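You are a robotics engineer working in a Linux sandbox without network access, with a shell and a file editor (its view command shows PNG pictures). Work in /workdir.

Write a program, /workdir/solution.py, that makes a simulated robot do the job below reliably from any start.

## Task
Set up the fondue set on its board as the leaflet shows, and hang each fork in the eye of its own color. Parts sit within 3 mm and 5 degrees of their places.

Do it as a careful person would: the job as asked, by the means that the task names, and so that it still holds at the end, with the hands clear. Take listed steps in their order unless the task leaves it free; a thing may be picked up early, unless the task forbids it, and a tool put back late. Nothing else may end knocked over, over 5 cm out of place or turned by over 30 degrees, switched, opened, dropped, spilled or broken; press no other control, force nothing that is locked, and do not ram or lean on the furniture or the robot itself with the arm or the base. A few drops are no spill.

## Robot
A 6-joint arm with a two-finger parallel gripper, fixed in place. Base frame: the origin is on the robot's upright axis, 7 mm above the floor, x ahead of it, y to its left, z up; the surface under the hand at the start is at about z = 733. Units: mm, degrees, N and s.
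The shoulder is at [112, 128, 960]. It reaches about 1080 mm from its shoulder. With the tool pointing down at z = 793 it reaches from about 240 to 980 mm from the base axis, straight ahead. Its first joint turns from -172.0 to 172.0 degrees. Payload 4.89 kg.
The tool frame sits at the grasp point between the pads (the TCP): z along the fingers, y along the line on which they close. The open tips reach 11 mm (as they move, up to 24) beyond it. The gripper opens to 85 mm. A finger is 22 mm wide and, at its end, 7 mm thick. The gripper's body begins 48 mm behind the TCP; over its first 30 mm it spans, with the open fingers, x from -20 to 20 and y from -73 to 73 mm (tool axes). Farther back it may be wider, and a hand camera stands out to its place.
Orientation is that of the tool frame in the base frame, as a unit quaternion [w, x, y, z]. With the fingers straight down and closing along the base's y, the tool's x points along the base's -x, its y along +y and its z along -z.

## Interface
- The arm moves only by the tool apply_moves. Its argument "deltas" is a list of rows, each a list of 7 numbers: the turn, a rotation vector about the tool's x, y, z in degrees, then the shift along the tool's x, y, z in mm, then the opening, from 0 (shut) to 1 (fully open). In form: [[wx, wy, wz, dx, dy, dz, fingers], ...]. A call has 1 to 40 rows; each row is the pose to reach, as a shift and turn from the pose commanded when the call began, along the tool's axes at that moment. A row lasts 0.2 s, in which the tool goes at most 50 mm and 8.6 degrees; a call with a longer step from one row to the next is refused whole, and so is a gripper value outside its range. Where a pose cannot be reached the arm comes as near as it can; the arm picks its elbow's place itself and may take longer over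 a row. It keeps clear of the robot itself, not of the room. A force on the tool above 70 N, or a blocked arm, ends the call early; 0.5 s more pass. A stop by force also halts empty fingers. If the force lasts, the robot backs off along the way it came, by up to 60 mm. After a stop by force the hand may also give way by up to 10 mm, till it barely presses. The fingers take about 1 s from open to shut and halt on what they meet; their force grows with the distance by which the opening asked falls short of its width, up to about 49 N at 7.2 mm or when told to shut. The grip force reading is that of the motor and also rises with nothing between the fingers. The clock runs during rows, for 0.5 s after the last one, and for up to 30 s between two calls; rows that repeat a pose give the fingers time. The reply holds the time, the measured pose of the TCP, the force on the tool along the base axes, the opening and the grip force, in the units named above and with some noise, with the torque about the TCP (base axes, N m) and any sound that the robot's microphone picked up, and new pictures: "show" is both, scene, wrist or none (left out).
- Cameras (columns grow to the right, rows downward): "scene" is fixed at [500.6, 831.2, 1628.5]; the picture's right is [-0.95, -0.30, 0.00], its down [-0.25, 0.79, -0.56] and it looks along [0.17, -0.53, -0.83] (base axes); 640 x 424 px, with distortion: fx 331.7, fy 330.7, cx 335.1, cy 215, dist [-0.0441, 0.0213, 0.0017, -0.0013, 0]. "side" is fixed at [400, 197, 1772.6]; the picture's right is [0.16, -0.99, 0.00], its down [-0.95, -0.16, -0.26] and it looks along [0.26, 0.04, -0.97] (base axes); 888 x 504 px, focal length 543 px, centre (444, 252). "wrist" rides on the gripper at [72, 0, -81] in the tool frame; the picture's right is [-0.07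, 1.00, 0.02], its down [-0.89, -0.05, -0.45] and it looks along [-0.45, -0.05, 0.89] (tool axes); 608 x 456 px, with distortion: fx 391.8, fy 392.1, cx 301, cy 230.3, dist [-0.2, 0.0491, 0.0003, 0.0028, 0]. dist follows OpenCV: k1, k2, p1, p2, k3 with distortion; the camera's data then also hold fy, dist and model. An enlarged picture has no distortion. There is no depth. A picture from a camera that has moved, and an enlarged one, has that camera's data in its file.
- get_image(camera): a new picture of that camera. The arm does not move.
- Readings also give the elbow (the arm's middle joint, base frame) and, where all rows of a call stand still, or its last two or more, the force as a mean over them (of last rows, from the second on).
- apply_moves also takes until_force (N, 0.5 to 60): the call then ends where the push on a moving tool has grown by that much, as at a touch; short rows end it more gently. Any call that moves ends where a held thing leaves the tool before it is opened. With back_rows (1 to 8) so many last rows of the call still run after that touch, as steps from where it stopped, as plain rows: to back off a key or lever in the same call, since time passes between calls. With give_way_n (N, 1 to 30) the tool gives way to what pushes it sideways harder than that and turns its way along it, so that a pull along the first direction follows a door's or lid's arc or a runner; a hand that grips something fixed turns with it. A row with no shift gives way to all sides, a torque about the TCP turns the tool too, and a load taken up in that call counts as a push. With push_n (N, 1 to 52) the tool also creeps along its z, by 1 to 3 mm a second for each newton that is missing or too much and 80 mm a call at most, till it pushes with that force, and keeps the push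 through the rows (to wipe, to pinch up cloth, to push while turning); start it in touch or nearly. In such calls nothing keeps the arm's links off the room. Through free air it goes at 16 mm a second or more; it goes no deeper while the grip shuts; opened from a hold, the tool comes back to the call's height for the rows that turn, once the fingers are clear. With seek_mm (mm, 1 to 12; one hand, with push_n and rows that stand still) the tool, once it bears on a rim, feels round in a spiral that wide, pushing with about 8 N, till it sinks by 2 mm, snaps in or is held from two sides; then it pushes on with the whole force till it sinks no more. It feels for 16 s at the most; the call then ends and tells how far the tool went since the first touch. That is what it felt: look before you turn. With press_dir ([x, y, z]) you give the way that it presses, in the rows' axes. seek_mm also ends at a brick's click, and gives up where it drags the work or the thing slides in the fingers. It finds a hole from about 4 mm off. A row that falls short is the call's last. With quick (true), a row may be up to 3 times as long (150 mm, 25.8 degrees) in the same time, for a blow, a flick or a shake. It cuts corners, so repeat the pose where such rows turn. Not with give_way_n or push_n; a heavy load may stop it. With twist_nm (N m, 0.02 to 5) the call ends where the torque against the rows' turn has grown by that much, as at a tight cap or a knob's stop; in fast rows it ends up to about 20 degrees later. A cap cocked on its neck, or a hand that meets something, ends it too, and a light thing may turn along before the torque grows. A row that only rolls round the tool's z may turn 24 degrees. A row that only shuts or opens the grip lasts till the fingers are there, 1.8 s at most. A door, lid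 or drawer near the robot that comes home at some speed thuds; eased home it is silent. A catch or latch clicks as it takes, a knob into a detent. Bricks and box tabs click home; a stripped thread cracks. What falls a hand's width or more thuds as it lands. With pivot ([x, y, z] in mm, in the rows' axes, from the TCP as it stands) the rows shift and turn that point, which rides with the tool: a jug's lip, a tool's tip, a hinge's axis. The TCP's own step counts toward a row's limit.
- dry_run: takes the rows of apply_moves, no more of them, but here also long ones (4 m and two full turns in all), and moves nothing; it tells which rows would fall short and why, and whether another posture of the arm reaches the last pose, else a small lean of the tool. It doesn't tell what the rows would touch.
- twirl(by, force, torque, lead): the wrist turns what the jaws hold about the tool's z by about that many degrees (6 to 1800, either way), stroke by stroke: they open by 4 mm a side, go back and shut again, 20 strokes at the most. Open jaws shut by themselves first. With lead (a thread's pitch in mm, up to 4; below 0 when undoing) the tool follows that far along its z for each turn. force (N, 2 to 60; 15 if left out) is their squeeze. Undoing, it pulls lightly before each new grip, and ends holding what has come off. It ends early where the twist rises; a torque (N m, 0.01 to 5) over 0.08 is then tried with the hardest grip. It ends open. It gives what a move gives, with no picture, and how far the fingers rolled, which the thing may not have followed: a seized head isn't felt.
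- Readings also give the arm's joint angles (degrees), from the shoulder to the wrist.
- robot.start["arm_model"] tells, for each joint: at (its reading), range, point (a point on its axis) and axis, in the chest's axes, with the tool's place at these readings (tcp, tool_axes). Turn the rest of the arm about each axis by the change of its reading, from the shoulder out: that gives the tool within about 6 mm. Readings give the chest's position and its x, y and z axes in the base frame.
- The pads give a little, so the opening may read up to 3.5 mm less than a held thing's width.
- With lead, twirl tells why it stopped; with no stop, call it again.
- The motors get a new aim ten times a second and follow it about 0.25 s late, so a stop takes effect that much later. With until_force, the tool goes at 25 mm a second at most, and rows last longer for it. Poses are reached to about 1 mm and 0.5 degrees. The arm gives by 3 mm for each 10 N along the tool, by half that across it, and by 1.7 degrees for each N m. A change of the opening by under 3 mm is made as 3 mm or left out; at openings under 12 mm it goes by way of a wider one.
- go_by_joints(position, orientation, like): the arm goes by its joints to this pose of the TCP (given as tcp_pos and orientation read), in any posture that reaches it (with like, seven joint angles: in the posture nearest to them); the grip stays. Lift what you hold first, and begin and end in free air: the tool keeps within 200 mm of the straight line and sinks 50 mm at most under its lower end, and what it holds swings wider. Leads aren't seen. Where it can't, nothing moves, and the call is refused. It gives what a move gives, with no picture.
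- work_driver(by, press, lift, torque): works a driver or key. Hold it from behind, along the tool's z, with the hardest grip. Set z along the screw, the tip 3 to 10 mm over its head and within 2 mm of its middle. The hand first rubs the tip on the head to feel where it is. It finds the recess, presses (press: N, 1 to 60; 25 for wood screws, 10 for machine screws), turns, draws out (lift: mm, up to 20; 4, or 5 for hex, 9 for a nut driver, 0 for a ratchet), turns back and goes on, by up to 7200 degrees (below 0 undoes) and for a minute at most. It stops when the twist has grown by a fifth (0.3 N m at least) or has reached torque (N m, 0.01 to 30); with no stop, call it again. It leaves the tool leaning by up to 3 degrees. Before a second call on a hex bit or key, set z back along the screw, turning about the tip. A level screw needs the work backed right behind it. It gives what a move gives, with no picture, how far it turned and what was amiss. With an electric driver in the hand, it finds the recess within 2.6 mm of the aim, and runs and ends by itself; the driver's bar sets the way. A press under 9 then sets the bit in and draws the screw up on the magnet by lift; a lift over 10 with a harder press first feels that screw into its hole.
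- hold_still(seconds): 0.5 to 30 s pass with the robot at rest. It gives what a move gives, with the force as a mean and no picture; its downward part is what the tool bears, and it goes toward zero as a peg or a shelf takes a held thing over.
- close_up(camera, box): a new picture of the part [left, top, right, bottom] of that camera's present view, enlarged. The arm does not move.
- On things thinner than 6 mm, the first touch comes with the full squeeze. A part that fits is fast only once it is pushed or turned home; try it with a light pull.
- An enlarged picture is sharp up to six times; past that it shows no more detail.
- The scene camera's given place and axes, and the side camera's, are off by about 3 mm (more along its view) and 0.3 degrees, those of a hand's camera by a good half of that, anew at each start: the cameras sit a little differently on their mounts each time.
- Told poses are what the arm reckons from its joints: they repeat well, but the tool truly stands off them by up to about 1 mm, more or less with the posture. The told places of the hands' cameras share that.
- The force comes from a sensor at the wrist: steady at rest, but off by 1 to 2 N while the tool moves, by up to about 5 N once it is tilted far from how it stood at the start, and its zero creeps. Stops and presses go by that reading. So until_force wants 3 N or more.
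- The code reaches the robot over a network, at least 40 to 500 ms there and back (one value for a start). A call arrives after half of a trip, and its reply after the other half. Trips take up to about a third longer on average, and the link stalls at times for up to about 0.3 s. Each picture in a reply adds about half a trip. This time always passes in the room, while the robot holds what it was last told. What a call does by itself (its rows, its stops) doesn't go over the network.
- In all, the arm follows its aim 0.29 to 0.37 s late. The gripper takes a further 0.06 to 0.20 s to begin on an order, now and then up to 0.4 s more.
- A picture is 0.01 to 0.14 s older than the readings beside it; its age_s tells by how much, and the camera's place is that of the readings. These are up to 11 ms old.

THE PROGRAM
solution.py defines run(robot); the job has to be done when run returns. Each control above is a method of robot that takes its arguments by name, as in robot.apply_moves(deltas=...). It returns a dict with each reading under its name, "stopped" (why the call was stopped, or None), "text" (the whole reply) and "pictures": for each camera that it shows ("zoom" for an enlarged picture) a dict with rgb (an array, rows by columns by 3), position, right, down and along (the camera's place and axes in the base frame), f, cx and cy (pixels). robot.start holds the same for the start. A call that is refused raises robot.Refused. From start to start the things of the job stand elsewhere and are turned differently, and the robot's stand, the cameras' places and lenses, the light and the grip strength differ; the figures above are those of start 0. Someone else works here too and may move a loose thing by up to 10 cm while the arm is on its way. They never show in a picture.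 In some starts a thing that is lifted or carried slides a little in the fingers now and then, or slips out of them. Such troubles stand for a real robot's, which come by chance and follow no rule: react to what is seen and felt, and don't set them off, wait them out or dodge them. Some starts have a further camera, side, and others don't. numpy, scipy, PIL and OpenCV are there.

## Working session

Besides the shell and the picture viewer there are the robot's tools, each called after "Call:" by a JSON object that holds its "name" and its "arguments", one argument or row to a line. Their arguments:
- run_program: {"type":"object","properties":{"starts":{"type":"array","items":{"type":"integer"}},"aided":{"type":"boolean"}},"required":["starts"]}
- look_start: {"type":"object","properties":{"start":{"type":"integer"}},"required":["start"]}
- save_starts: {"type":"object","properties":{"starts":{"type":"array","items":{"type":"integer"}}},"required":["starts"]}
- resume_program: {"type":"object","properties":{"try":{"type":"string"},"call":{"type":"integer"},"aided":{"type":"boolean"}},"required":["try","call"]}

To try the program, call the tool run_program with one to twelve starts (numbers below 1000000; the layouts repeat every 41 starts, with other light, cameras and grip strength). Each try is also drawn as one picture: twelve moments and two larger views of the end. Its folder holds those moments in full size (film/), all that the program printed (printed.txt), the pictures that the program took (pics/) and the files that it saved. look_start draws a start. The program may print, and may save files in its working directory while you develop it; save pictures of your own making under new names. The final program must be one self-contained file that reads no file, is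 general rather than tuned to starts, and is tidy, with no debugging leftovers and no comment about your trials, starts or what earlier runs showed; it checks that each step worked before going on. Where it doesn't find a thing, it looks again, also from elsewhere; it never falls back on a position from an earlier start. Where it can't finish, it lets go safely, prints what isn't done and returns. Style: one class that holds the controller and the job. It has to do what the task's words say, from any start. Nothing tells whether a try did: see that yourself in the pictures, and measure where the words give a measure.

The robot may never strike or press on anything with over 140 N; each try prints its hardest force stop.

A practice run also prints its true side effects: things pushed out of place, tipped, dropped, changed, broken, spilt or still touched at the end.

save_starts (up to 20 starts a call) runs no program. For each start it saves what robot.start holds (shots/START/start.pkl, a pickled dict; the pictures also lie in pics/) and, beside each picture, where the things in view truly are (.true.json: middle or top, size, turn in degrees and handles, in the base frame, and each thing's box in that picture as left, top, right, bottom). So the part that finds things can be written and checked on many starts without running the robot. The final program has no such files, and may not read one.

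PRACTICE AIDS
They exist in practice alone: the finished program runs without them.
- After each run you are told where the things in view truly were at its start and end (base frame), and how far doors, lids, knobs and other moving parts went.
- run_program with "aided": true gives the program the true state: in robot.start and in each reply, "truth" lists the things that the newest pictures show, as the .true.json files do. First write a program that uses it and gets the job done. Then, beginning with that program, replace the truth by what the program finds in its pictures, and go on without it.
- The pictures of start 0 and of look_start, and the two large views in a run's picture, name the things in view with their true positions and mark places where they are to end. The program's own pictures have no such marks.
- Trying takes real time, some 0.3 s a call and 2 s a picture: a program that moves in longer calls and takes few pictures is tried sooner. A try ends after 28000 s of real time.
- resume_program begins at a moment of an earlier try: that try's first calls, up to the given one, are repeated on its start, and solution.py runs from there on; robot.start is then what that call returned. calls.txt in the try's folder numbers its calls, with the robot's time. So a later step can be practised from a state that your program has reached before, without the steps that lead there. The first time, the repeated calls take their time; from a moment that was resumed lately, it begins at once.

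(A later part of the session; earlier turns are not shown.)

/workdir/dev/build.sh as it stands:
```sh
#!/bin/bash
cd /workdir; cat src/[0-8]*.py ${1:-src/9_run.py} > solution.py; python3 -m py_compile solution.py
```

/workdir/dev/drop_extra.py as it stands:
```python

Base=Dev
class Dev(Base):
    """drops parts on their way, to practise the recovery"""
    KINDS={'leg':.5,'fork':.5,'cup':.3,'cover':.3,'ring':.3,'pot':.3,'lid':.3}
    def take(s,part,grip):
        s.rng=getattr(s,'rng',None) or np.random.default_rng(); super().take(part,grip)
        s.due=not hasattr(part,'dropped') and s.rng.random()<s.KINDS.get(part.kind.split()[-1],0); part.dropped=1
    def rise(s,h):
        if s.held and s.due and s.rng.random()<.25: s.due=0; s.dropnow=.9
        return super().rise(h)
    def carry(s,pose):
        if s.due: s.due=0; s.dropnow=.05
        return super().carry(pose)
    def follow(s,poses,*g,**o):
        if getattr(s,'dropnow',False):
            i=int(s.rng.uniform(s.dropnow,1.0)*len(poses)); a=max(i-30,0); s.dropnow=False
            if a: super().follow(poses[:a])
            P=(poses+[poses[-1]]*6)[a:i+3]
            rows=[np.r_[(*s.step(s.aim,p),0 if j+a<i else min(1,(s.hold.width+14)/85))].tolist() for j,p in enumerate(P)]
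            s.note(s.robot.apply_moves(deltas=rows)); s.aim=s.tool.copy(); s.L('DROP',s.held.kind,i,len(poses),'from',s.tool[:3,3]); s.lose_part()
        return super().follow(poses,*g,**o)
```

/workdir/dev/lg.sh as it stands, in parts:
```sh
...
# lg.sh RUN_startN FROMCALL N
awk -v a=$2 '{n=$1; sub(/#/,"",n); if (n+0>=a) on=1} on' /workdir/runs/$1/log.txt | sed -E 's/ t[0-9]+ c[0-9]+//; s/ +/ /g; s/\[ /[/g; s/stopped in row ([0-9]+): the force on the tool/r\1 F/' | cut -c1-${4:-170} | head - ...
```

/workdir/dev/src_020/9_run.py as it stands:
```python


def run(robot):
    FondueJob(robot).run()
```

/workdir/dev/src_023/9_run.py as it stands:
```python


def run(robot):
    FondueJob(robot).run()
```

Call:
{"name": "run_program", "arguments": {
  "starts": [34,35,36,37,38,39,2,5,11],
  "aided": true
}}

```text
start 34: the program ran to its end; ended at 935 s after 424 calls; force stops 0; side effects: none; picture: runs/024_start34/film.png
truly, at the start (base frame, mm): fondue board middle [717.0, 276.0, 792.0], turned -90.0 degrees; burner cup middle [538.0, 289.0, 751.0], turned 69.0 degrees; burner cover middle [568.0, 185.0, 746.0], turned 115.0 degrees; stand leg middle [844.0, -93.0, 780.0], turned 68.0 degrees; stand leg middle [878.0, -107.0, 780.0], turned 68.0 degrees; stand leg middle [913.0, -120.0, 780.0], turned 68.0 degrees; stand ring middle [793.0, 35.0, 746.0], turned 82.0 degrees; fondue pot middle [704.0, 572.0, 767.0], turned -92.0 degrees; pot lid middle [523.0, 591.0, 756.0], turned 47.0 degrees; green fondue fork middle [637.0, -22.0, 759.0], turned -66.0 degrees; red fondue fork middle [651.0, -52.0, 759.0], turned -71.0 degrees; blue fondue fork middle [634.0, 5.0, 759.0], turned -73.0 degrees; yellow fondue fork middle [651.0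, -124.0, 759.0], turned -55.0 degrees; fork rest middle [630.0, -57.0, 748.0], turned -76.0 degrees
truly, at the end (base frame, mm): fondue board middle [717.0, 276.0, 792.0], turned -90.0 degrees; burner cup middle [718.0, 313.0, 766.0], turned 70.0 degrees; burner cover middle [718.0, 312.0, 780.0], turned 115.0 degrees; stand leg middle [694.0, 354.0, 790.0], turned 120.0 degrees; stand leg middle [693.0, 271.0, 790.0], turned 60.0 degrees; stand leg middle [766.0, 312.0, 790.0], turned 180.0 degrees; stand ring middle [717.0, 313.0, 827.0], turned 112.0 degrees; fondue pot middle [708.0, 341.0, 857.0], turned -72.0 degrees; pot lid middle [717.0, 313.0, 896.0], turned 16.0 degrees; green fondue fork middle [733.0, 185.0, 830.0], turned 90.0 degrees; red fondue fork middle [667.0, 185.0, 830.0], turned 90.0 degrees; blue fondue fork middle [767.0, 185.0, 830.0], turned 90.0 degrees; yellow fondue fork middle [700.0, 186.0, 830.0], turned 90.0 degrees
cover: it no longer lies where it was seen
The fondue set is set up.

start 35: the program ran to its end; ended at 928 s after 401 calls; force stops 0; side effects: none; picture: runs/024_start35/film.png
truly, at the start (base frame, mm): fondue board middle [712.0, 269.0, 786.0], turned 92.0 degrees; burner cup middle [553.0, 341.0, 745.0], turned 124.0 degrees; burner cover middle [534.0, 187.0, 740.0], turned -44.0 degrees; stand leg middle [805.0, -55.0, 774.0], turned 92.0 degrees; stand leg middle [843.0, -53.0, 774.0], turned 92.0 degrees; stand leg middle [881.0, -52.0, 774.0], turned 92.0 degrees; stand ring middle [760.0, 70.0, 739.0], turned -17.0 degrees; fondue pot middle [851.0, 637.0, 762.0], turned -57.0 degrees; pot lid middle [604.0, 541.0, 750.0], turned 112.0 degrees; green fondue fork middle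 [640.0, -54.0, 751.0], turned -66.0 degrees; red fondue fork middle [621.0, 35.0, 751.0], turned -74.0 degrees; blue fondue fork middle [609.0, 82.0, 751.0], turned -75.0 degrees; yellow fondue fork middle [631.0, -2.0, 751.0], turned -75.0 degrees; fork rest middle [606.0, 14.0, 741.0], turned -75.0 degrees; leg rack middle [843.0, -53.0, 742.0], turned 2.0 degrees
truly, at the end (base frame, mm): fondue board middle [712.0, 269.0, 786.0], turned 92.0 degrees; burner cup middle [714.0, 232.0, 760.0], turned 108.0 degrees; burner cover middle [713.0, 232.0, 775.0], turned -44.0 degrees; stand leg middle [664.0, 229.0, 785.0], turned -178.0 degrees; stand leg middle [740.0, 190.0, 785.0], turned 122.0 degrees; stand leg middle [736.0, 275.0, 785.0], turned 62.0 degrees; stand ring middle [714.0, 232.0, 822.0], turned 14.0 degrees; fondue pot middle [725.0, 204.0, 853.0], turned 112.0 degrees; pot lid middle [714.0, 232.0, 893.0], turned 112.0 degrees; green fondue fork middle [692.0, 361.0, 825.0], turned 93.0 degrees; red fondue fork middle [760.0, 363.0, 825.0], turned 92.0 degrees; blue fondue fork middle [658.0, 360.0, 825.0], turned 92.0 degrees; yellow fondue fork middle [726.0, 362.0, 825.0], turned 92.0 degrees; fork rest middle [606.0, 14.0, 741.0], turned -75.0 degrees
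The fondue set is set up.

start 36: the program ran to its end; ended at 837 s after 378 calls; force stops 0; side effects: none; picture: runs/024_start36/film.png
truly, at the start (base frame, mm): fondue board middle [720.0, 202.0, 797.0], turned -74.0 degrees; burner cup middle [535.0, 258.0, 755.0], turned 164.0 degrees; burner cover middle [541.0, 129.0, 750.0], turned 76.0 degrees; stand leg middle [730.0, -171.0, 785.0], turned 98.0 degrees; stand leg middle [768.0, -166.0, 785.0], turned 98.0 degrees; stand leg middle [805.0, -161.0, 785.0], turned 98.0 degrees; stand ring middle [804.0, -28.0, 750.0], turned -86.0 degrees; fondue pot middle [615.0, 508.0, 772.0], turned -172.0 degrees; pot lid middle [784.0, 481.0, 761.0], turned 90.0 degrees; green fondue fork middle [621.0, -53.0, 764.0], turned -103.0 degrees; red fondue fork middle [609.0, -115.0, 764.0], turned -96.0 degrees; blue fondue fork middle [640.0, 15.0, 764.0], turned -103.0 degrees; yellow fondue fork middle [631.0, -26.0, 764.0], turned -103.0 degrees; fork rest middle [607.0, -42.0, 752.0], turned -103.0 degrees; leg rack middle [768.0, -166.0, 752.0], turned 8.0 degrees
truly, at the end (base frame, mm): fondue board middle [720.0, 202.0, 797.0], turned -74.0 degrees; burner cup middle [710.0, 239.0, 770.0], turned 164.0 degrees; burner cover middle [709.0, 239.0, 785.0], turned 76.0 degrees; stand leg middle [757.0, 253.0, 795.0], turned 16.0 degrees; stand leg middle [674.0, 273.0, 795.0], turned 136.0 degrees; stand leg middle [697.0, 191.0, 795.0], turned 77.0 degrees; stand ring middle [710.0, 238.0, 833.0], turned -41.0 degrees; fondue pot middle [693.0, 263.0, 864.0], turned -53.0 degrees; pot lid middle [710.0, 238.0, 904.0], turned 90.0 degrees; green fondue fork middle [763.0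, 118.0, 836.0], turned 106.0 degrees; red fondue fork middle [696.0, 99.0, 836.0], turned 106.0 degrees; blue fondue fork middle [795.0, 127.0, 836.0], turned 106.0 degrees; yellow fondue fork middle [730.0, 108.0, 836.0], turned 106.0 degrees; fork rest middle [607.0, -42.0, 752.0], turned -103.0 degrees
The fondue set is set up.

start 37: the program ran to its end; ended at 986 s after 434 calls; force stops 0; side effects: none; picture: runs/024_start37/film.png
truly, at the start (base frame, mm): fondue board middle [871.0, 100.0, 803.0], turned -69.0 degrees; burner cup middle [702.0, 315.0, 762.0], turned -84.0 degrees; burner cover middle [686.0, 214.0, 757.0], turned -81.0 degrees; stand leg middle [806.0, -265.0, 791.0], turned 117.0 degrees; stand leg middle [839.0, -248.0, 791.0], turned 117.0 degrees; stand leg middle [873.0, -231.0, 791.0], turned 117.0 degrees; stand ring middle [884.0, -123.0, 757.0], turned 149.0 degrees; fondue pot middle [779.0, 465.0, 778.0], turned -100.0 degrees; pot lid middle [945.0, 355.0, 767.0], turned -72.0 degrees; green fondue fork middle [731.0, -69.0, 768.0], turned -99.0 degrees; red fondue fork middle [721.0, -116.0, 768.0], turned -94.0 degrees; blue fondue fork middle [716.0, -151.0, 768.0], turned -101.0 degrees; yellow fondue fork middle [703.0, -193.0, 768.0], turned -100.0 degrees; fork rest middle [696.0, -127.0, 758.0], turned -100.0 degrees
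truly, at the end (base frame, mm): fondue board middle [870.0, 100.0, 803.0], turned -69.0 degrees; burner cup middle [857.0, 134.0, 777.0], turned -144.0 degrees; burner cover middle [857.0, 135.0, 792.0], turned -81.0 degrees; stand leg middle [902.0, 152.0, 801.0], turned 21.0 degrees; stand leg middle [819.0, 165.0, 801.0], turned 141.0 degrees; stand leg middle [849.0, 87.0, 801.0], turned 82.0 degrees; stand ring middle [857.0, 134.0, 839.0], turned -150.0 degrees; fondue pot middle [838.0, 158.0, 869.0], turned -50.0 degrees; pot lid middle [857.0, 135.0, 909.0], turned -72.0 degrees; green fondue fork middle [920.0, 21.0, 841.0], turned 111.0 degrees; red fondue fork middle [857.0, -4.0, 841.0], turned 111.0 degrees; blue fondue fork middle [951.0, 33.0, 841.0], turned 111.0 degrees; yellow fondue fork middle [889.0, 9.0, 841.0], turned 111.0 degrees
pot: it no longer lies where it was seen
The fondue set is set up.

start 38: the program ran to its end; ended at 1472 s after 554 calls; force stops 0; side effects: none; picture: runs/024_start38/film.png
truly, at the start (base frame, mm): fondue board middle [723.0, 378.0, 798.0], turned -180.0 degrees; burner cup middle [768.0, 536.0, 756.0], turned -110.0 degrees; burner cover middle [558.0, 374.0, 751.0], turned 28.0 degrees; stand leg middle [855.0, -20.0, 786.0], turned 137.0 degrees; stand leg middle [880.0, 8.0, 786.0], turned 137.0 degrees; stand leg middle [906.0, 36.0, 786.0], turned 137.0 degrees; stand ring middle [819.0, 170.0, 751.0], turned -116.0 degrees; fondue pot middle [584.0, 682.0, 773.0], turned -88.0 degrees; pot lid middle [783.0, 684.0, 762.0], turned -98.0 degrees; green fondue fork middle [667.0, 108.0, 763.0], turned -86.0 degrees; red fondue fork middle [658.0, 176.0, 763.0], turned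 -81.0 degrees; blue fondue fork middle [671.0, 65.0, 763.0], turned -85.0 degrees; yellow fondue fork middle [673.0, 20.0, 763.0], turned -83.0 degrees
truly, at the end (base frame, mm): fondue board middle [723.0, 378.0, 798.0], turned -180.0 degrees; burner cup middle [760.0, 379.0, 771.0], turned -50.0 degrees; burner cover middle [760.0, 379.0, 786.0], turned 28.0 degrees; stand leg middle [761.0, 329.0, 796.0], turned 91.0 degrees; stand leg middle [803.0, 403.0, 796.0], turned -150.0 degrees; stand leg middle [718.0, 402.0, 796.0], turned 150.0 degrees; stand ring middle [760.0, 377.0, 834.0], turned -86.0 degrees; fondue pot middle [790.0, 388.0, 864.0], turned -160.0 degrees; pot lid middle [760.0, 378.0, 904.0], turned -98.0 degrees; green fondue fork middle [630.0, 361.0, 837.0], turned -179.0 degrees; red fondue fork middle [630.0, 428.0, 837.0], turned 0.0 degrees; blue fondue fork middle [631.0, 327.0, 837.0], turned -180.0 degrees; yellow fondue fork middle [630.0, 395.0, 837.0], turned -179.0 degrees; fork rest middle [648.0, 95.0, 752.0], turned -83.0 degrees
leg: it has slipped out of the fingers
leg: it has slipped out of the fingers
The fondue set is set up.

start 39: the program ran to its end; ended at 1044 s after 431 calls; force stops 0; side effects: none; picture: runs/024_start39/film.png
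truly, at the start (base frame, mm): fondue board middle [688.0, 283.0, 793.0], turned -59.0 degrees; burner cup middle [518.0, 246.0, 751.0], turned -166.0 degrees; burner cover middle [512.0, 391.0, 746.0], turned 17.0 degrees; stand leg middle [701.0, -66.0, 781.0], turned -109.0 degrees; stand leg middle [738.0, -76.0, 781.0], turned 74.0 degrees; stand leg middle [774.0, -87.0, 781.0], turned 74.0 degrees; stand ring middle [775.0, 82.0, 746.0], turned -18.0 degrees; fondue pot middle [581.0, 590.0, 768.0], turned -55.0 degrees; pot lid middle [810.0, 572.0, 757.0], turned -86.0 degrees; green fondue fork middle [616.0, 20.0, 759.0], turned -109.0 degrees; red fondue fork middle [631.0, 49.0, 759.0], turned -109.0 degrees; blue fondue fork middle [602.0, -19.0, 759.0], turned -109.0 degrees; yellow fondue fork middle [588.0, -58.0, 759.0], turned -109.0 degrees; fork rest middle [591.0, 7.0, 748.0], turned -109.0 degrees; leg rack middle [738.0, -76.0, 749.0], turned -16.0 degrees
truly, at the end (base frame, mm): fondue board middle [688.0, 283.0, 793.0], turned -59.0 degrees; burner cup middle [668.0, 316.0, 767.0], turned -151.0 degrees; burner cover middle [668.0, 315.0, 781.0], turned 18.0 degrees; stand leg middle [711.0, 341.0, 791.0], turned -149.0 degrees; stand leg middle [625.0, 339.0, 791.0], turned 151.0 degrees; stand leg middle [669.0, 267.0, 791.0], turned 91.0 degrees; stand ring middle [668.0, 316.0, 829.0], turned -2.0 degrees; fondue pot middle [645.0, 335.0, 860.0], turned -38.0 degrees; pot lid middle [668.0, 316.0, 900.0], turned -85.0 degrees; green fondue fork middle [751.0, 212.0, 832.0], turned 121.0 degrees; red fondue fork middle [693.0, 177.0, 832.0], turned 121.0 degrees; blue fondue fork middle [780.0, 230.0, 832.0], turned 121.0 degrees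; yellow fondue fork middle [722.0, 195.0, 832.0], turned 121.0 degrees; fork rest middle [591.0, 7.0, 748.0], turned -109.0 degrees
ring: the fingers met something on their way down
The fondue set is set up.

start 2: the program ran to its end; ended at 1120 s after 487 calls; force stops 0; side effects: none; picture: runs/024_start2/film.png
truly, at the start (base frame, mm): fondue board middle [743.0, 232.0, 792.0], turned 102.0 degrees; burner cup middle [573.0, 160.0, 750.0], turned 43.0 degrees; burner cover middle [546.0, 348.0, 745.0], turned 7.0 degrees; stand leg middle [754.0, -198.0, 780.0], turned 108.0 degrees; stand leg middle [790.0, -186.0, 780.0], turned 108.0 degrees; stand leg middle [826.0, -174.0, 780.0], turned 108.0 degrees; stand ring middle [797.0, -34.0, 745.0], turned -119.0 degrees; fondue pot middle [615.0, 535.0, 767.0], turned -51.0 degrees; pot lid middle [795.0, 508.0, 755.0], turned 160.0 degrees; green fondue fork middle [644.0, -13.0, 759.0], turned -100.0 degrees; red fondue fork middle [619.0, -149.0, 759.0], turned -100.0 degrees; blue fondue fork middle [628.0, -104.0, 759.0], turned -100.0 degrees; yellow fondue fork middle [636.0, -70.0, 759.0], turned -92.0 degrees
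truly, at the end (base frame, mm): fondue board middle [743.0, 232.0, 792.0], turned 102.0 degrees; burner cup middle [751.0, 195.0, 765.0], turned 58.0 degrees; burner cover middle [751.0, 195.0, 780.0], turned 7.0 degrees; stand leg middle [702.0, 185.0, 790.0], turned 12.0 degrees; stand leg middle [784.0, 158.0, 790.0], turned 132.0 degrees; stand leg middle [766.0, 242.0, 790.0], turned 72.0 degrees; stand ring middle [751.0, 195.0, 828.0], turned -105.0 degrees; fondue pot middle [765.0, 168.0, 859.0], turned 120.0 degrees; pot lid middle [751.0, 195.0, 899.0], turned 129.0 degrees; green fondue fork middle [706.0, 320.0, 831.0], turned 102.0 degrees; red fondue fork middle [773.0, 334.0, 831.0], turned 102.0 degrees; blue fondue fork middle [673.0, 312.0, 831.0], turned 102.0 degrees; yellow fondue fork middle [740.0, 326.0, 831.0], turned 102.0 degrees; fork rest middle [612.0, -78.0, 747.0], turned -100.0 degrees
ring: it has slipped out of the fingers
The fondue set is set up.

start 5: the program ran to its end; ended at 1080 s after 443 calls; force stops 0; side effects: none; picture: runs/024_start5/film.png
truly, at the start (base frame, mm): fondue board middle [798.0, 89.0, 797.0], turned -109.0 degrees; burner cup middle [599.0, 97.0, 753.0], turned 21.0 degrees; burner cover middle [593.0, 165.0, 748.0], turned -42.0 degrees; stand leg middle [623.0, -287.0, 784.0], turned 83.0 degrees; stand leg middle [662.0, -293.0, 784.0], turned 83.0 degrees; stand leg middle [701.0, -298.0, 784.0], turned -99.0 degrees; stand ring middle [781.0, -144.0, 747.0], turned -106.0 degrees; fondue pot middle [865.0, 429.0, 771.0], turned -69.0 degrees; pot lid middle [608.0, 404.0, 759.0], turned 149.0 degrees; green fondue fork middle [606.0, -19.0, 759.0], turned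 -112.0 degrees; red fondue fork middle [602.0, -73.0, 759.0], turned -105.0 degrees; blue fondue fork middle [591.0, -114.0, 759.0], turned -105.0 degrees; yellow fondue fork middle [592.0, -159.0, 758.0], turned -103.0 degrees; fork rest middle [579.0, -89.0, 748.0], turned -105.0 degrees; leg rack middle [662.0, -293.0, 750.0], turned -7.0 degrees
truly, at the end (base frame, mm): fondue board middle [798.0, 88.0, 797.0], turned -109.0 degrees; burner cup middle [812.0, 126.0, 769.0], turned 6.0 degrees; burner cover middle [812.0, 126.0, 785.0], turned -41.0 degrees; stand leg middle [860.0, 109.0, 795.0], turned 161.0 degrees; stand leg middle [802.0, 176.0, 795.0], turned 101.0 degrees; stand leg middle [773.0, 92.0, 795.0], turned -139.0 degrees; stand ring middle [811.0, 125.0, 834.0], turned -90.0 degrees; fondue pot middle [811.0, 158.0, 866.0], turned -90.0 degrees; pot lid middle [812.0, 126.0, 908.0], turned 119.0 degrees; green fondue fork middle [783.0, -8.0, 837.0], turned 71.0 degrees; red fondue fork middle [716.0, 15.0, 837.0], turned 70.0 degrees; blue fondue fork middle [817.0, -20.0, 837.0], turned 71.0 degrees; yellow fondue fork middle [749.0, 3.0, 837.0], turned 70.0 degrees; fork rest middle [578.0, -89.0, 748.0], turned -105.0 degrees
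The fondue set is set up.

start 11: the program ran to its end; ended at 1029 s after 434 calls; force stops 0; side effects: none; picture: runs/024_start11/film.png
truly, at the start (base frame, mm): fondue board middle [761.0, 168.0, 791.0], turned -89.0 degrees; burner cup middle [594.0, 308.0, 749.0], turned -147.0 degrees; burner cover middle [582.0, 38.0, 744.0], turned -9.0 degrees; stand leg middle [763.0, -289.0, 778.0], turned 98.0 degrees; stand leg middle [800.0, -284.0, 778.0], turned 98.0 degrees; stand leg middle [838.0, -278.0, 778.0], turned 98.0 degrees; stand ring middle [888.0, -72.0, 743.0], turned -64.0 degrees; fondue pot middle [602.0, 478.0, 765.0], turned 108.0 degrees; pot lid middle [805.0, 418.0, 754.0], turned -85.0 degrees; green fondue fork middle [661.0, -179.0, 756.0], turned -87.0 degrees; red fondue fork middle [657.0, -95.0, 756.0], turned -87.0 degrees; blue fondue fork middle [659.0, -137.0, 756.0], turned -87.0 degrees; yellow fondue fork middle [658.0, -47.0, 756.0], turned -87.0 degrees; drip pan middle [583.0, 650.0, 743.0], turned -138.0 degrees; green candle middle [813.0, 574.0, 796.0], turned -82.0 degrees; drip pan middle [682.0, 672.0, 743.0], turned -140.0 degrees
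truly, at the end (base frame, mm): fondue board middle [761.0, 168.0, 791.0], turned -89.0 degrees; burner cup middle [760.0, 206.0, 764.0], turned -162.0 degrees; burner cover middle [760.0, 207.0, 779.0], turned -9.0 degrees; stand leg middle [809.0, 207.0, 789.0], turned -179.0 degrees; stand leg middle [735.0, 249.0, 789.0], turned 121.0 degrees; stand leg middle [736.0, 163.0, 789.0], turned 61.0 degrees; stand ring middle [760.0, 206.0, 826.0], turned -47.0 degrees; fondue pot middle [749.0, 233.0, 857.0], turned -69.0 degrees; pot lid middle [761.0, 205.0, 898.0], turned -85.0 degrees; green fondue fork middle [779.0, 75.0, 829.0], turned 91.0 degrees; red fondue fork middle [712.0, 74.0, 829.0], turned 91.0 degrees; blue fondue fork middle [814.0, 77.0, 829.0], turned 91.0 degrees; yellow fondue fork middle [746.0, 75.0, 829.0], turned 91.0 degrees
ring: it has slipped out of the fingers
The fondue set is set up.
```

```bash
cd /workdir && cp -r src dev/src_024; grep -B5 -A8 "fingers met" runs/024_start39/log.txt | cut -c1-220; grep -h "stop " runs/02[34]*/log.txt | grep -v "stop stopped in row [0-9]*: the force on the tool" | sed -E 's/#[0-9]+//; s/row [0-9]+//; s/\[.*//' | sort | uniq -c; head -5 runs/024_start39/calls.txt | cut -c1-300
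```

```text
#167 t400 c59   examine leg True True [67, 71] off [ 0.1 -0.   0. ] err[ 2.  -0.8  0.5] tilt 0.7/0 yaw 87/91
#171 t410 c60 FIND ring err[ 0.6 -0.1 -0. ] tilt 0.0/0 yaw 0/-18
#171 t410 c60   plan ring cost 0/3 tilt 0 gap 19
    #180 stop stopped in row 9: the force on the tool  [-0.9, 0.6, 1.7] gap 18.4 tcp [763.1, 34.7, 777.9]
#180 t429 c60   take [90.4] err[-42.5  51.8  -0. ] tilt 0.0/0 yaw 0/-18 gap -1.0/4.7 [-0.9  0.6  1.7]
#180 t429 c60 SETBACK ring: the fingers met something on their way down 
#185 t443 c60   track [90] False
#189 t454 c61   examine leg True True [82, 79] off [-0.2  0.1  0.1] err[ 1.6 -0.6  0.6] tilt 0.0/0 yaw 91/91
#205 t493 c69 FIND ring err[ 1.1 -0.6 -0. ] tilt 0.0/0 yaw 0/-18
#205 t493 c70   plan ring cost 0/1 tilt 0 gap 19
#215 t519 c70   take [85.2] err[-0.1  0.2 -0. ] tilt 0.0/0 yaw 0/-16 gap 4.8/4.7 [-0.7  0.5  0.7]
#220 t526 c71   held slid 2.4 [90, 94] prior err[ 0.3 -0.2  1.4] tilt 0.1/1 yaw 15/-2 post err[1.5 0.1 0.5] tilt 0.5/1 yaw 16/-2
#224 t530 c71   held slid 0.6 [90, 89] prior err[ 1.2  0.5 -0.1] tilt 0.2/0 yaw 15/-2 post err[1.4 0.1 0.1] tilt 0.1/0 yaw 15/-2
    #229 stop stopped in row 9: the force on the tool  [-0.7, 0.1, 1.3] gap 4.8 tcp [656.8, 363.4, 850.2]
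      6      stop stopped in : the held thing left the tool; the commanded pose is now the measured one 
1 0.5 s get_image
2 4.3 s apply_moves
3 4.6 s close_up
4 10.4 s apply_moves
5 10.8 s close_up
```

View /workdir/runs/024_start39/film.png

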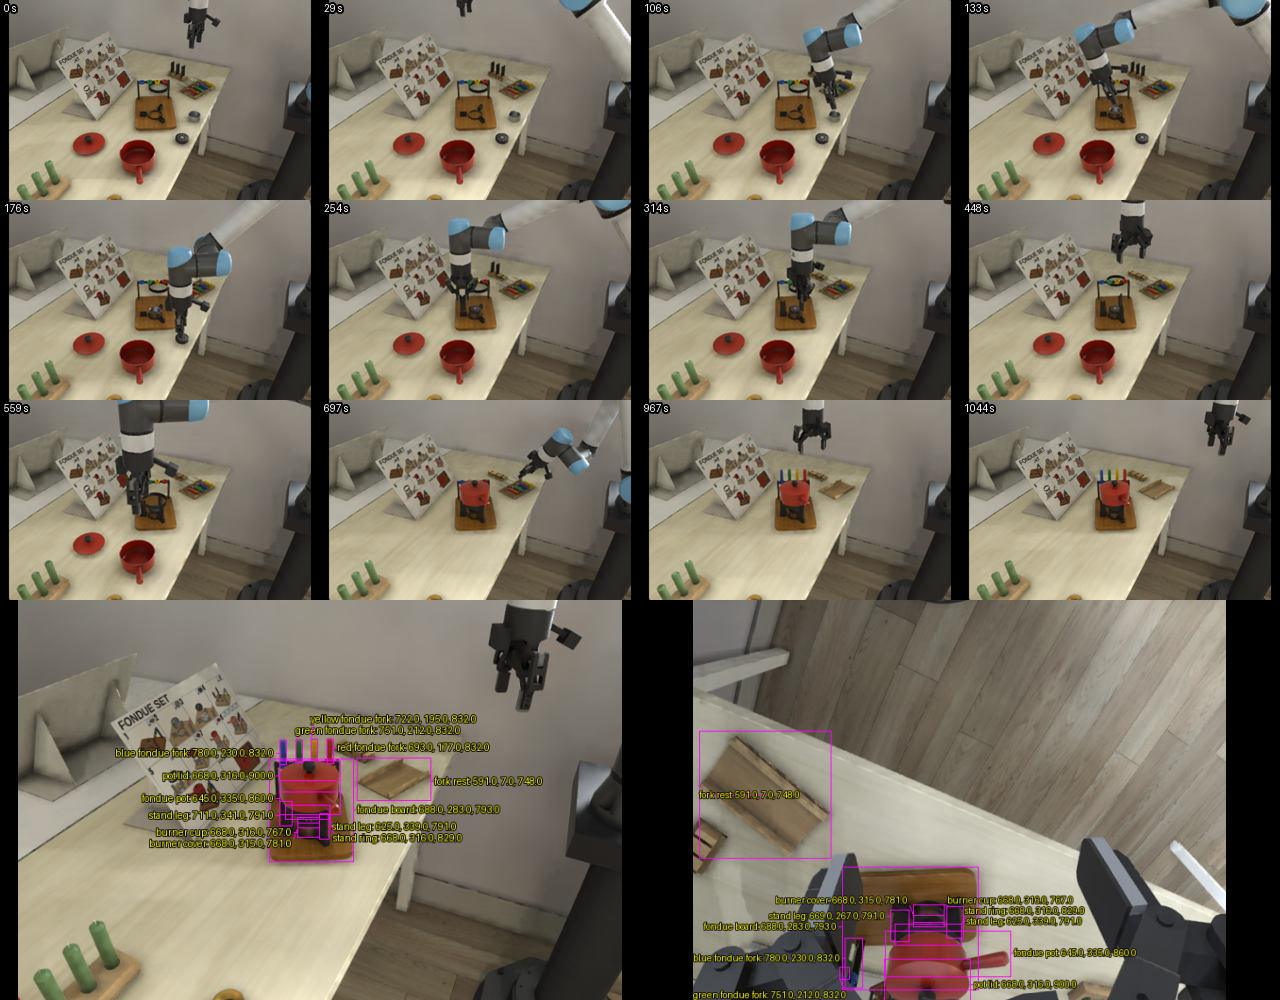

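```bash
cd /workdir && cat dev/log_tail.py dev/drop_extra.py > dev/drop_tail.py && dev/build.sh dev/drop_tail.py && echo built
```

```text
built
```

Call:
{"name": "run_program", "arguments": {
  "starts": [8,9,28,31,32,7,10,24],
  "aided": true
}}

```text
start 8: the program ran to its end; ended at 1438 s after 430 calls; force stops 0; side effects: fondue rest hangs over the edge; picture: runs/025_start8/film.png
truly, at the start (base frame, mm): fondue board middle [692.0, 67.0, 793.0], turned -68.0 degrees; burner cup middle [531.0, 12.0, 751.0], turned -127.0 degrees; burner cover middle [665.0, 248.0, 746.0], turned 111.0 degrees; stand leg middle [664.0, -230.0, 780.0], turned 65.0 degrees; stand leg middle [698.0, -245.0, 780.0], turned 67.0 degrees; stand leg middle [732.0, -261.0, 780.0], turned 65.0 degrees; stand ring middle [710.0, -125.0, 746.0], turned -96.0 degrees; fondue pot middle [818.0, 433.0, 768.0], turned -154.0 degrees; pot lid middle [628.0, 431.0, 757.0], turned -159.0 degrees; green fondue fork middle [560.0, -101.0, 759.0], turned -100.0 degrees; red fondue fork middle [542.0, -194.0, 759.0], turned -93.0 degrees; blue fondue fork middle [548.0, -159.0, 759.0], turned -104.0 degrees; yellow fondue fork middle [534.0, -240.0, 759.0], turned -100.0 degrees; fork rest middle [527.0, -167.0, 748.0], turned -100.0 degrees; leg rack middle [698.0, -245.0, 749.0], turned -25.0 degrees
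truly, at the end (base frame, mm): fondue board middle [692.0, 67.0, 793.0], turned -68.0 degrees; burner cup middle [678.0, 101.0, 766.0], turned -118.0 degrees; burner cover middle [677.0, 102.0, 781.0], turned 111.0 degrees; stand leg middle [472.0, -111.0, 745.0], turned -105.0 degrees; stand leg middle [698.0, -245.0, 780.0], turned 67.0 degrees; stand leg middle [732.0, -261.0, 780.0], turned 65.0 degrees; stand ring middle [710.0, -125.0, 746.0], turned -96.0 degrees; fondue pot middle [818.0, 433.0, 768.0], turned -154.0 degrees; pot lid middle [628.0, 431.0, 757.0], turned -159.0 degrees; green fondue fork middle [472.0, -26.0, 749.0], turned -81.0 degrees; red fondue fork middle [492.0, -182.0, 759.0], turned -95.0 degrees; blue fondue fork middle [491.0, -152.0, 759.0], turned -106.0 degrees; yellow fondue fork middle [490.0, -222.0, 759.0], turned -94.0 degrees; fork rest middle [476.0, -150.0, 748.0], turned -94.0 degrees
cup: it has slipped out of the fingers
cover: it has slipped out of the fingers
leg: it has slipped out of the fingers
leg: the fingers did not close on it
leg: the fingers met something on their way down
leg: the fingers met something on their way down
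leg: the fingers met something on their way down
leg: the fingers met something on their way down
leg: the fingers met something on their way down
leg: the fingers met something on their way down
leg: the fingers met something on their way down
Giving up: no way was found to put the leg in its place
Not done: leg, leg, leg, ring, pot, lid, blue fork, green fork, yellow fork, red fork

start 9: the program ran to its end; ended at 2205 s after 772 calls; force stops 0; side effects: none; picture: runs/025_start9/film.png
truly, at the start (base frame, mm): fondue board middle [739.0, 125.0, 801.0], turned 4.0 degrees; burner cup middle [557.0, -13.0, 761.0], turned -22.0 degrees; burner cover middle [560.0, 102.0, 756.0], turned 104.0 degrees; stand leg middle [811.0, -265.0, 789.0], turned 110.0 degrees; stand leg middle [849.0, -260.0, 789.0], turned 112.0 degrees; stand leg middle [883.0, -246.0, 789.0], turned 112.0 degrees; stand ring middle [752.0, -32.0, 755.0], turned 84.0 degrees; fondue pot middle [633.0, 450.0, 777.0], turned 97.0 degrees; pot lid middle [854.0, 419.0, 766.0], turned 99.0 degrees; green fondue fork middle [603.0, -248.0, 767.0], turned -87.0 degrees; red fondue fork middle [595.0, -167.0, 767.0], turned -81.0 degrees; blue fondue fork middle [600.0, -202.0, 767.0], turned -87.0 degrees; yellow fondue fork middle [597.0, -97.0, 767.0], turned -88.0 degrees; fork rest middle [579.0, -180.0, 757.0], turned -87.0 degrees
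truly, at the end (base frame, mm): fondue board middle [740.0, 125.0, 801.0], turned 4.0 degrees; burner cup middle [703.0, 122.0, 775.0], turned -51.0 degrees; burner cover middle [703.0, 122.0, 790.0], turned 96.0 degrees; stand leg middle [699.0, 170.0, 799.0], turned 94.0 degrees; stand leg middle [662.0, 95.0, 799.0], turned 33.0 degrees; stand leg middle [746.0, 101.0, 799.0], turned 154.0 degrees; stand ring middle [703.0, 122.0, 836.0], turned 98.0 degrees; fondue pot middle [676.0, 109.0, 867.0], turned 24.0 degrees; pot lid middle [703.0, 122.0, 906.0], turned 99.0 degrees; green fondue fork middle [829.0, 148.0, 839.0], turned 4.0 degrees; red fondue fork middle [834.0, 82.0, 839.0], turned -176.0 degrees; blue fondue fork middle [826.0, 182.0, 839.0], turned 4.0 degrees; yellow fondue fork middle [831.0, 115.0, 839.0], turned 5.0 degrees; fork rest middle [579.0, -180.0, 757.0], turned -87.0 degrees
cover: it has slipped out of the fingers
leg: it has slipped out of the fingers
leg: it has slipped out of the fingers
leg: the fingers did not close on it
leg: it has slipped out of the fingers
leg: it has slipped out of the fingers
leg: the fingers did not close on it
leg: it has slipped out of the fingers
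pot: it has slipped out of the fingers
green fork: it has slipped out of the fingers
The fondue set is set up.

start 28: the program ran to its end; ended at 2357 s after 852 calls; force stops 0; side effects: none; picture: runs/025_start28/film.png
truly, at the start (base frame, mm): fondue board middle [737.0, 194.0, 791.0], turned -86.0 degrees; burner cup middle [593.0, 190.0, 750.0], turned 127.0 degrees; burner cover middle [525.0, 234.0, 745.0], turned 89.0 degrees; stand leg middle [699.0, -240.0, 779.0], turned 142.0 degrees; stand leg middle [722.0, -211.0, 779.0], turned 142.0 degrees; stand leg middle [746.0, -181.0, 779.0], turned 142.0 degrees; stand ring middle [774.0, -26.0, 744.0], turned 59.0 degrees; fondue pot middle [774.0, 535.0, 766.0], turned 169.0 degrees; pot lid middle [587.0, -35.0, 755.0], turned -158.0 degrees; green fondue fork middle [593.0, 355.0, 757.0], turned -72.0 degrees; red fondue fork middle [588.0, 464.0, 757.0], turned -96.0 degrees; blue fondue fork middle [591.0, 397.0, 757.0], turned -86.0 degrees; yellow fondue fork middle [592.0, 427.0, 757.0], turned -85.0 degrees; leg rack middle [722.0, -211.0, 747.0], turned 52.0 degrees
truly, at the end (base frame, mm): fondue board middle [737.0, 194.0, 791.0], turned -86.0 degrees; burner cup middle [734.0, 232.0, 765.0], turned 155.0 degrees; burner cover middle [734.0, 232.0, 780.0], turned 88.0 degrees; stand leg middle [783.0, 235.0, 789.0], turned -176.0 degrees; stand leg middle [707.0, 272.0, 789.0], turned -55.0 degrees; stand leg middle [713.0, 187.0, 789.0], turned 64.0 degrees; stand ring middle [735.0, 231.0, 827.0], turned 95.0 degrees; fondue pot middle [722.0, 259.0, 858.0], turned -66.0 degrees; pot lid middle [735.0, 231.0, 898.0], turned -112.0 degrees; green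 fondue fork middle [761.0, 102.0, 830.0], turned -85.0 degrees; red fondue fork middle [693.0, 97.0, 830.0], turned 94.0 degrees; blue fondue fork middle [796.0, 105.0, 830.0], turned -86.0 degrees; yellow fondue fork middle [727.0, 100.0, 830.0], turned 94.0 degrees
cup: it has slipped out of the fingers
leg: it has slipped out of the fingers
leg: it has slipped out of the fingers
pot: it has slipped out of the fingers
pot: it no longer lies where it was seen
lid: it has slipped out of the fingers
blue fork: it has slipped out of the fingers
blue fork: it has slipped out of the fingers
green fork: it has slipped out of the fingers
yellow fork: it has slipped out of the fingers
The fondue set is set up.

start 31: the program ran to its end; ended at 4512 s after 1411 calls; force stops 0; side effects: none; picture: runs/025_start31/film.png
truly, at the start (base frame, mm): fondue board middle [532.0, -303.0, 792.0], turned -124.0 degrees; burner cup middle [350.0, -204.0, 749.0], turned -139.0 degrees; burner cover middle [443.0, -162.0, 744.0], turned 119.0 degrees; stand leg middle [242.0, -520.0, 780.0], turned 15.0 degrees; stand leg middle [252.0, -557.0, 780.0], turned 15.0 degrees; stand leg middle [262.0, -595.0, 780.0], turned 15.0 degrees; stand ring middle [408.0, -482.0, 744.0], turned -127.0 degrees; fondue pot middle [220.0, -373.0, 766.0], turned -3.0 degrees; pot lid middle [600.0, -15.0, 755.0], turned -99.0 degrees; green fondue fork middle [711.0, -145.0, 755.0], turned -21.0 degrees; red fondue fork middle [750.0, -160.0, 755.0], turned -21.0 degrees; blue fondue fork middle [789.0, -175.0, 755.0], turned -21.0 degrees; yellow fondue fork middle [835.0, -187.0, 755.0], turned -18.0 degrees; leg rack middle [252.0, -557.0, 747.0], turned -75.0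 degrees
truly, at the end (base frame, mm): fondue board middle [533.0, -300.0, 792.0], turned -124.0 degrees; burner cup middle [555.0, -267.0, 765.0], turned -116.0 degrees; burner cover middle [555.0, -267.0, 780.0], turned 119.0 degrees; stand leg middle [597.0, -297.0, 790.0], turned -35.0 degrees; stand leg middle [559.0, -218.0, 790.0], turned 86.0 degrees; stand leg middle [510.0, -290.0, 790.0], turned 26.0 degrees; stand ring middle [556.0, -268.0, 829.0], turned -82.0 degrees; fondue pot middle [565.0, -239.0, 860.0], turned -106.0 degrees; pot lid middle [555.0, -269.0, 902.0], turned -109.0 degrees; green fondue fork middle [494.0, -388.0, 832.0], turned -124.0 degrees; red fondue fork middle [436.0, -349.0, 832.0], turned 55.0 degrees; blue fondue fork middle [523.0, -408.0, 832.0], turned 55.0 degrees; yellow fondue fork middle [466.0, -369.0, 832.0], turned 56.0 degrees
cup: it has slipped out of the fingers
cover: it has slipped out of the fingers
leg: it has slipped out of the fingers
leg: the fingers did not close on it
leg: it has slipped out of the fingers
leg: the fingers did not close on it
leg: the fingers did not close on it
leg: the fingers did not close on it
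ring: it has slipped out of the fingers
blue fork: it has slipped out of the fingers
green fork: it has slipped out of the fingers
yellow fork: it did not go into its place
yellow fork: it did not go into its place
yellow fork: it did not go into its place
yellow fork: it did not go into its place
yellow fork: the fingers did not close on it
red fork: it has slipped out of the fingers
red fork: the board is no longer where it was
The fondue set is set up.

start 32: the program ran to its end; ended at 2161 s after 742 calls; force stops 0; side effects: none; picture: runs/025_start32/film.png
truly, at the start (base frame, mm): fondue board middle [858.0, 277.0, 800.0], turned -77.0 degrees; burner cup middle [918.0, 459.0, 756.0], turned -87.0 degrees; burner cover middle [647.0, 290.0, 751.0], turned -80.0 degrees; stand leg middle [856.0, -87.0, 787.0], turned 76.0 degrees; stand leg middle [894.0, -97.0, 787.0], turned 76.0 degrees; stand leg middle [932.0, -106.0, 787.0], turned 76.0 degrees; stand ring middle [898.0, 25.0, 750.0], turned -176.0 degrees; fondue pot middle [869.0, 599.0, 773.0], turned 62.0 degrees; pot lid middle [722.0, 543.0, 761.0], turned 97.0 degrees; green fondue fork middle [712.0, -9.0, 762.0], turned -89.0 degrees; red fondue fork middle [707.0, -60.0, 762.0], turned -76.0 degrees; blue fondue fork middle [716.0, 61.0, 762.0], turned -84.0 degrees; yellow fondue fork middle [700.0, 19.0, 762.0], turned -93.0 degrees; fork rest middle [704.0, -5.0, 751.0], turned -84.0 degrees
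truly, at the end (base frame, mm): fondue board middle [858.0, 277.0, 800.0], turned -78.0 degrees; burner cup middle [850.0, 315.0, 772.0], turned -88.0 degrees; burner cover middle [850.0, 315.0, 787.0], turned -63.0 degrees; stand leg middle [900.0, 326.0, 798.0], turned 12.0 degrees; stand leg middle [815.0, 353.0, 798.0], turned 132.0 degrees; stand leg middle [834.0, 266.0, 798.0], turned 72.0 degrees; stand ring middle [849.0, 315.0, 837.0], turned -161.0 degrees; fondue pot middle [833.0, 342.0, 869.0], turned -60.0 degrees; pot lid middle [849.0, 315.0, 911.0], turned 96.0 degrees; green fondue fork middle [896.0, 186.0, 840.0], turned 103.0 degrees; red fondue fork middle [827.0, 170.0, 840.0], turned -77.0 degrees; blue fondue fork middle [931.0, 194.0, 840.0], turned 103.0 degrees; yellow fondue fork middle [861.0, 178.0, 840.0], turned 102.0 degrees
cover: it has slipped out of the fingers
leg: it has slipped out of the fingers
leg: the fingers did not close on it
leg: the fingers did not close on it
leg: it has slipped out of the fingers
blue fork: it has slipped out of the fingers
red fork: it has slipped out of the fingers
The fondue set is set up.

start 7: the program ran to its end; ended at 2181 s after 759 calls; force stops 0; side effects: none; picture: runs/025_start7/film.png
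truly, at the start (base frame, mm): fondue board middle [896.0, 47.0, 802.0], turned 89.0 degrees; burner cup middle [728.0, 57.0, 760.0], turned 135.0 degrees; burner cover middle [732.0, 177.0, 755.0], turned -126.0 degrees; stand leg middle [849.0, -330.0, 790.0], turned 74.0 degrees; stand leg middle [885.0, -340.0, 790.0], turned 74.0 degrees; stand leg middle [921.0, -351.0, 790.0], turned 74.0 degrees; stand ring middle [879.0, -183.0, 755.0], turned -116.0 degrees; fondue pot middle [719.0, 342.0, 777.0], turned -162.0 degrees; pot lid middle [921.0, 274.0, 766.0], turned 73.0 degrees; green fondue fork middle [700.0, -287.0, 769.0], turned -85.0 degrees; red fondue fork middle [700.0, -213.0, 769.0], turned -81.0 degrees; blue fondue fork middle [705.0, -166.0, 769.0], turned -90.0 degrees; yellow fondue fork middle [704.0, -253.0, 769.0], turned -90.0 degrees; fork rest middle [684.0, -231.0, 757.0], turned -90.0 degrees
truly, at the end (base frame, mm): fondue board middle [896.0, 47.0, 802.0], turned 89.0 degrees; burner cup middle [896.0, 9.0, 775.0], turned 135.0 degrees; burner cover middle [896.0, 8.0, 790.0], turned -126.0 degrees; stand leg middle [847.0, 10.0, 800.0], turned -1.0 degrees; stand leg middle [920.0, -34.0, 800.0], turned 119.0 degrees; stand leg middle [921.0, 51.0, 800.0], turned 59.0 degrees; stand ring middle [896.0, 9.0, 838.0], turned -87.0 degrees; fondue pot middle [906.0, -20.0, 868.0], turned 109.0 degrees; pot lid middle [896.0, 10.0, 908.0], turned 74.0 degrees; green fondue fork middle [881.0, 139.0, 841.0], turned 89.0 degrees; red fondue fork middle [949.0, 138.0, 841.0], turned -91.0 degrees; blue fondue fork middle [847.0, 140.0, 841.0], turned 89.0 degrees; yellow fondue fork middle [915.0, 139.0, 841.0], turned -92.0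 degrees
leg: it has slipped out of the fingers
leg: it has slipped out of the fingers
lid: it has slipped out of the fingers
red fork: it has slipped out of the fingers
yellow fork: it has slipped out of the fingers
green fork: it has slipped out of the fingers
The fondue set is set up.

start 10: the program ran to its end; ended at 1703 s after 675 calls; force stops 0; side effects: fondue fork red on the floor; picture: runs/025_start10/film.png
truly, at the start (base frame, mm): fondue board middle [876.0, 253.0, 792.0], turned -106.0 degrees; burner cup middle [733.0, 145.0, 750.0], turned 86.0 degrees; burner cover middle [707.0, 218.0, 745.0], turned -79.0 degrees; stand leg middle [858.0, -152.0, 779.0], turned 96.0 degrees; stand leg middle [897.0, -162.0, 779.0], turned 96.0 degrees; stand leg middle [935.0, -158.0, 779.0], turned 96.0 degrees; stand ring middle [907.0, 7.0, 745.0], turned -82.0 degrees; fondue pot middle [723.0, 514.0, 767.0], turned -136.0 degrees; pot lid middle [897.0, 466.0, 755.0], turned 112.0 degrees; green fondue fork middle [729.0, 2.0, 756.0], turned -78.0 degrees; red fondue fork middle [739.0, -42.0, 756.0], turned -90.0 degrees; blue fondue fork middle [748.0, -86.0, 756.0], turned -69.0 degrees; yellow fondue fork middle [764.0, -145.0, 756.0], turned -79.0 degrees; fork rest middle [725.0, -68.0, 746.0], turned -78.0 degrees
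truly, at the end (base frame, mm): fondue board middle [876.0, 253.0, 792.0], turned -106.0 degrees; burner cup middle [887.0, 289.0, 765.0], turned 71.0 degrees; burner cover middle [886.0, 290.0, 780.0], turned -79.0 degrees; stand leg middle [934.0, 276.0, 790.0], turned 163.0 degrees; stand leg middle [876.0, 337.0, 790.0], turned 104.0 degrees; stand leg middle [851.0, 256.0, 790.0], turned 43.0 degrees; stand ring middle [887.0, 289.0, 827.0], turned -66.0 degrees; fondue pot middle [881.0, 318.0, 858.0], turned -80.0 degrees; pot lid middle [887.0, 289.0, 898.0], turned 97.0 degrees; green fondue fork middle [866.0, 160.0, 830.0], turned 73.0 degrees; red fondue fork middle [437.0, 21.0, 3.0], turned -68.0 degrees; blue fondue fork middle [899.0, 151.0, 830.0], turned 74.0 degrees; yellow fondue fork middle [834.0, 169.0, 830.0], turned 74.0 degrees
leg: it has slipped out of the fingers
leg: it has slipped out of the fingers
blue fork: it has slipped out of the fingers
yellow fork: it has slipped out of the fingers
red fork: it has slipped out of the fingers
Giving up: the red fork was not found
Not done: red fork

start 24: the program ran to its end; ended at 2075 s after 780 calls; force stops 0; side effects: none; picture: runs/025_start24/film.png
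truly, at the start (base frame, mm): fondue board middle [656.0, 196.0, 786.0], turned -88.0 degrees; burner cup middle [519.0, 280.0, 745.0], turned 25.0 degrees; burner cover middle [519.0, 147.0, 740.0], turned 34.0 degrees; stand leg middle [774.0, -192.0, 774.0], turned 81.0 degrees; stand leg middle [810.0, -198.0, 774.0], turned 81.0 degrees; stand leg middle [847.0, -204.0, 774.0], turned 81.0 degrees; stand ring middle [813.0, -88.0, 740.0], turned -159.0 degrees; fondue pot middle [587.0, 482.0, 761.0], turned -91.0 degrees; pot lid middle [564.0, -73.0, 750.0], turned 39.0 degrees; green fondue fork middle [708.0, 523.0, 751.0], turned 160.0 degrees; red fondue fork middle [782.0, 508.0, 751.0], turned 168.0 degrees; blue fondue fork middle [824.0, 499.0, 751.0], turned 179.0 degrees; yellow fondue fork middle [732.0, 518.0, 751.0], turned 155.0 degrees; leg rack middle [810.0, -198.0, 742.0], turned -9.0 degrees
truly, at the end (base frame, mm): fondue board middle [656.0, 196.0, 786.0], turned -88.0 degrees; burner cup middle [655.0, 233.0, 760.0], turned 25.0 degrees; burner cover middle [655.0, 232.0, 774.0], turned 32.0 degrees; stand leg middle [703.0, 235.0, 784.0], turned 2.0 degrees; stand leg middle [629.0, 273.0, 784.0], turned 122.0 degrees; stand leg middle [632.0, 191.0, 784.0], turned -118.0 degrees; stand ring middle [655.0, 233.0, 821.0], turned -144.0 degrees; fondue pot middle [644.0, 261.0, 851.0], turned -67.0 degrees; pot lid middle [654.0, 233.0, 891.0], turned 69.0 degrees; green fondue fork middle [630.0, 472.0, 750.0], turned 156.0 degrees; red fondue fork middle [707.0, 465.0, 751.0], turned 168.0 degrees; blue fondue fork middle [710.0, 107.0, 824.0], turned 92.0 degrees; yellow fondue fork middle [662.0, 475.0, 751.0], turned 156.0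 degrees
cover: the fingers did not close on it
leg: it has slipped out of the fingers
leg: it has slipped out of the fingers
leg: it has slipped out of the fingers
pot: it has slipped out of the fingers
green fork: it has slipped out of the fingers
green fork: the fingers did not close on it
green fork: the fingers did not close on it
green fork: the fingers met something on their way down
green fork: the fingers met something on their way down
green fork: the fingers met something on their way down
green fork: the fingers met something on their way down
green fork: the fingers met something on their way down
green fork: the fingers met something on their way down
green fork: the fingers met something on their way down
Giving up: no way was found to put the green fork in its place
Not done: green fork, yellow fork, red fork
```

```bash
cd /workdir && f(){ grep -E "DROP|FIND|plan|take|stop|SETBACK|aside|drag" runs/$1/log.txt | awk -v a=$2 '{n=$1; sub(/#/,"",n); if (n+0>=a) on=1} on' | sed -E 's/ t[0-9]+ c[0-9]+//; s/ +/ /g; s/\[ /[/g; s/stopped in row ([0-9]+): the force on the tool/r\1 F/' | cut -c1-150 | head -$3; }; f 025_start8 $(grep "DROP leg" runs/025_start8/log.txt | head -1 | sed -E 's/#([0-9]+).*/\1/') 34; echo; f 025_start24 $(grep "DROP green" runs/025_start24/log.txt | head -1 | sed -E 's/#([0-9]+).*/\1/') 28
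```

```text
#165 DROP leg 7 24 from [596.8 -88.6 877.8]
#165 SETBACK leg: it has slipped out of the fingers 
#182 FIND leg err[-0.1 0.5 -0.1] tilt 103.0/103 yaw -106/-105
#192 FIND leg err[-0.1 0.4 0.3] tilt 103.1/103 yaw -106/-105
#192 plan leg None
#192 lay aside
#192 plan leg None
#192 plan leg cost 18/73 tilt 2 gap 36
 #202 stop stopped in row 2: the held thing left the tool; the commanded pose is now the measured one [-0.3, 0.3, 0.4] gap 0.0 tcp [559.7, -140.3, 787
#203 take [67.4] err[4.9 11.3 0.3] tilt 103.1/102 yaw -106/-112 gap 0.0/22.4 [0.1 0.4 -0.2]
#203 SETBACK leg: the fingers did not close on it 
#214 FIND leg err[-0.5 0.1 -0.2] tilt 101.6/102 yaw -112/-112
#224 FIND leg err[-0.2 -0. -0.7] tilt 102.2/102 yaw -112/-112
#224 plan leg None
#224 lay aside
#224 plan leg None
#224 plan leg None
#230 FIND leg err[-0.5 0.1 0.2] tilt 101.8/102 yaw -113/-112
#230 plan leg None
#230 lay aside
#230 plan leg None
#230 plan leg None
#236 drag True [0. 20. 0.]
#242 FIND leg err[0.1 0.2 0.4] tilt 89.9/90 yaw -111/-111
#242 plan leg None
#242 lay aside
#242 plan leg None
#242 plan leg None
#248 drag True [-67.6 18.1 0. ]
#254 FIND leg err[-0.2 0.6 0.9] tilt 89.9/90 yaw -105/-105
#254 plan leg cost 10/28 tilt 20 gap 36
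 #260 stop r13 F [-1.8, 1.7, 1.6] gap 36.0 tcp [450.9, -104.5, 783.1]
#260 take [44.5] err[-0.9 0.8 0.9] tilt 89.9/90 yaw -105/-105 gap -1.0/22.4 [-1.8 1.7 1.6]
#260 SETBACK leg: the fingers met something on their way down 

#516 DROP green fork 3 4 from [718.1 562.6 816.6]
#516 SETBACK green fork: it has slipped out of the fingers 
#522 FIND green fork err[-0.2 -0.8 1.6] tilt 90.3/90 yaw 157/157
#522 plan green fork None
#522 lay aside
#522 plan green fork None
#528 FIND green fork err[-0.2 -0.8 1.7] tilt 90.5/90 yaw 157/157
#528 plan green fork None
#528 lay aside
#528 plan green fork cost 24/91 tilt 1 gap 17
#536 take [87.4] err[-0.5 -0.6 1.7] tilt 90.5/90 yaw 157/157 gap 0.0/2.8 [0.3 0.2 0.3]
#536 SETBACK green fork: the fingers did not close on it 
#547 FIND green fork err[0.6 -1.2 2. ] tilt 90.4/90 yaw 157/157
#557 FIND green fork err[0.4 -0.9 1.5] tilt 90.3/90 yaw 157/157
#557 plan green fork None
#557 lay aside
#557 plan green fork cost 49/142 tilt 0 gap 17
#568 take [91.5] err[-1.6 -0.8 1.5] tilt 90.3/90 yaw 157/157 gap 0.0/2.8 [0.8 -0.2 0. ]
#568 SETBACK green fork: the fingers did not close on it 
#579 FIND green fork err[-0.3 -0.7 1.1] tilt 90.6/90 yaw 157/157
#589 FIND green fork err[-0.3 -0.9 1.8] tilt 90.5/90 yaw 156/157
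#589 plan green fork None
#589 lay aside
#589 plan green fork None
#595 drag True [-86.6 -50. 0. ]
#601 FIND green fork err[-0.1 -1.1 1.6] tilt 97.7/97 yaw 156/156
#601 plan green fork cost 23/35 tilt 28 gap 26
 #608 stop r13 F [0.7, 0.1, 0.0] gap 26.4 tcp [649.9, 514.2, 783.5]
```

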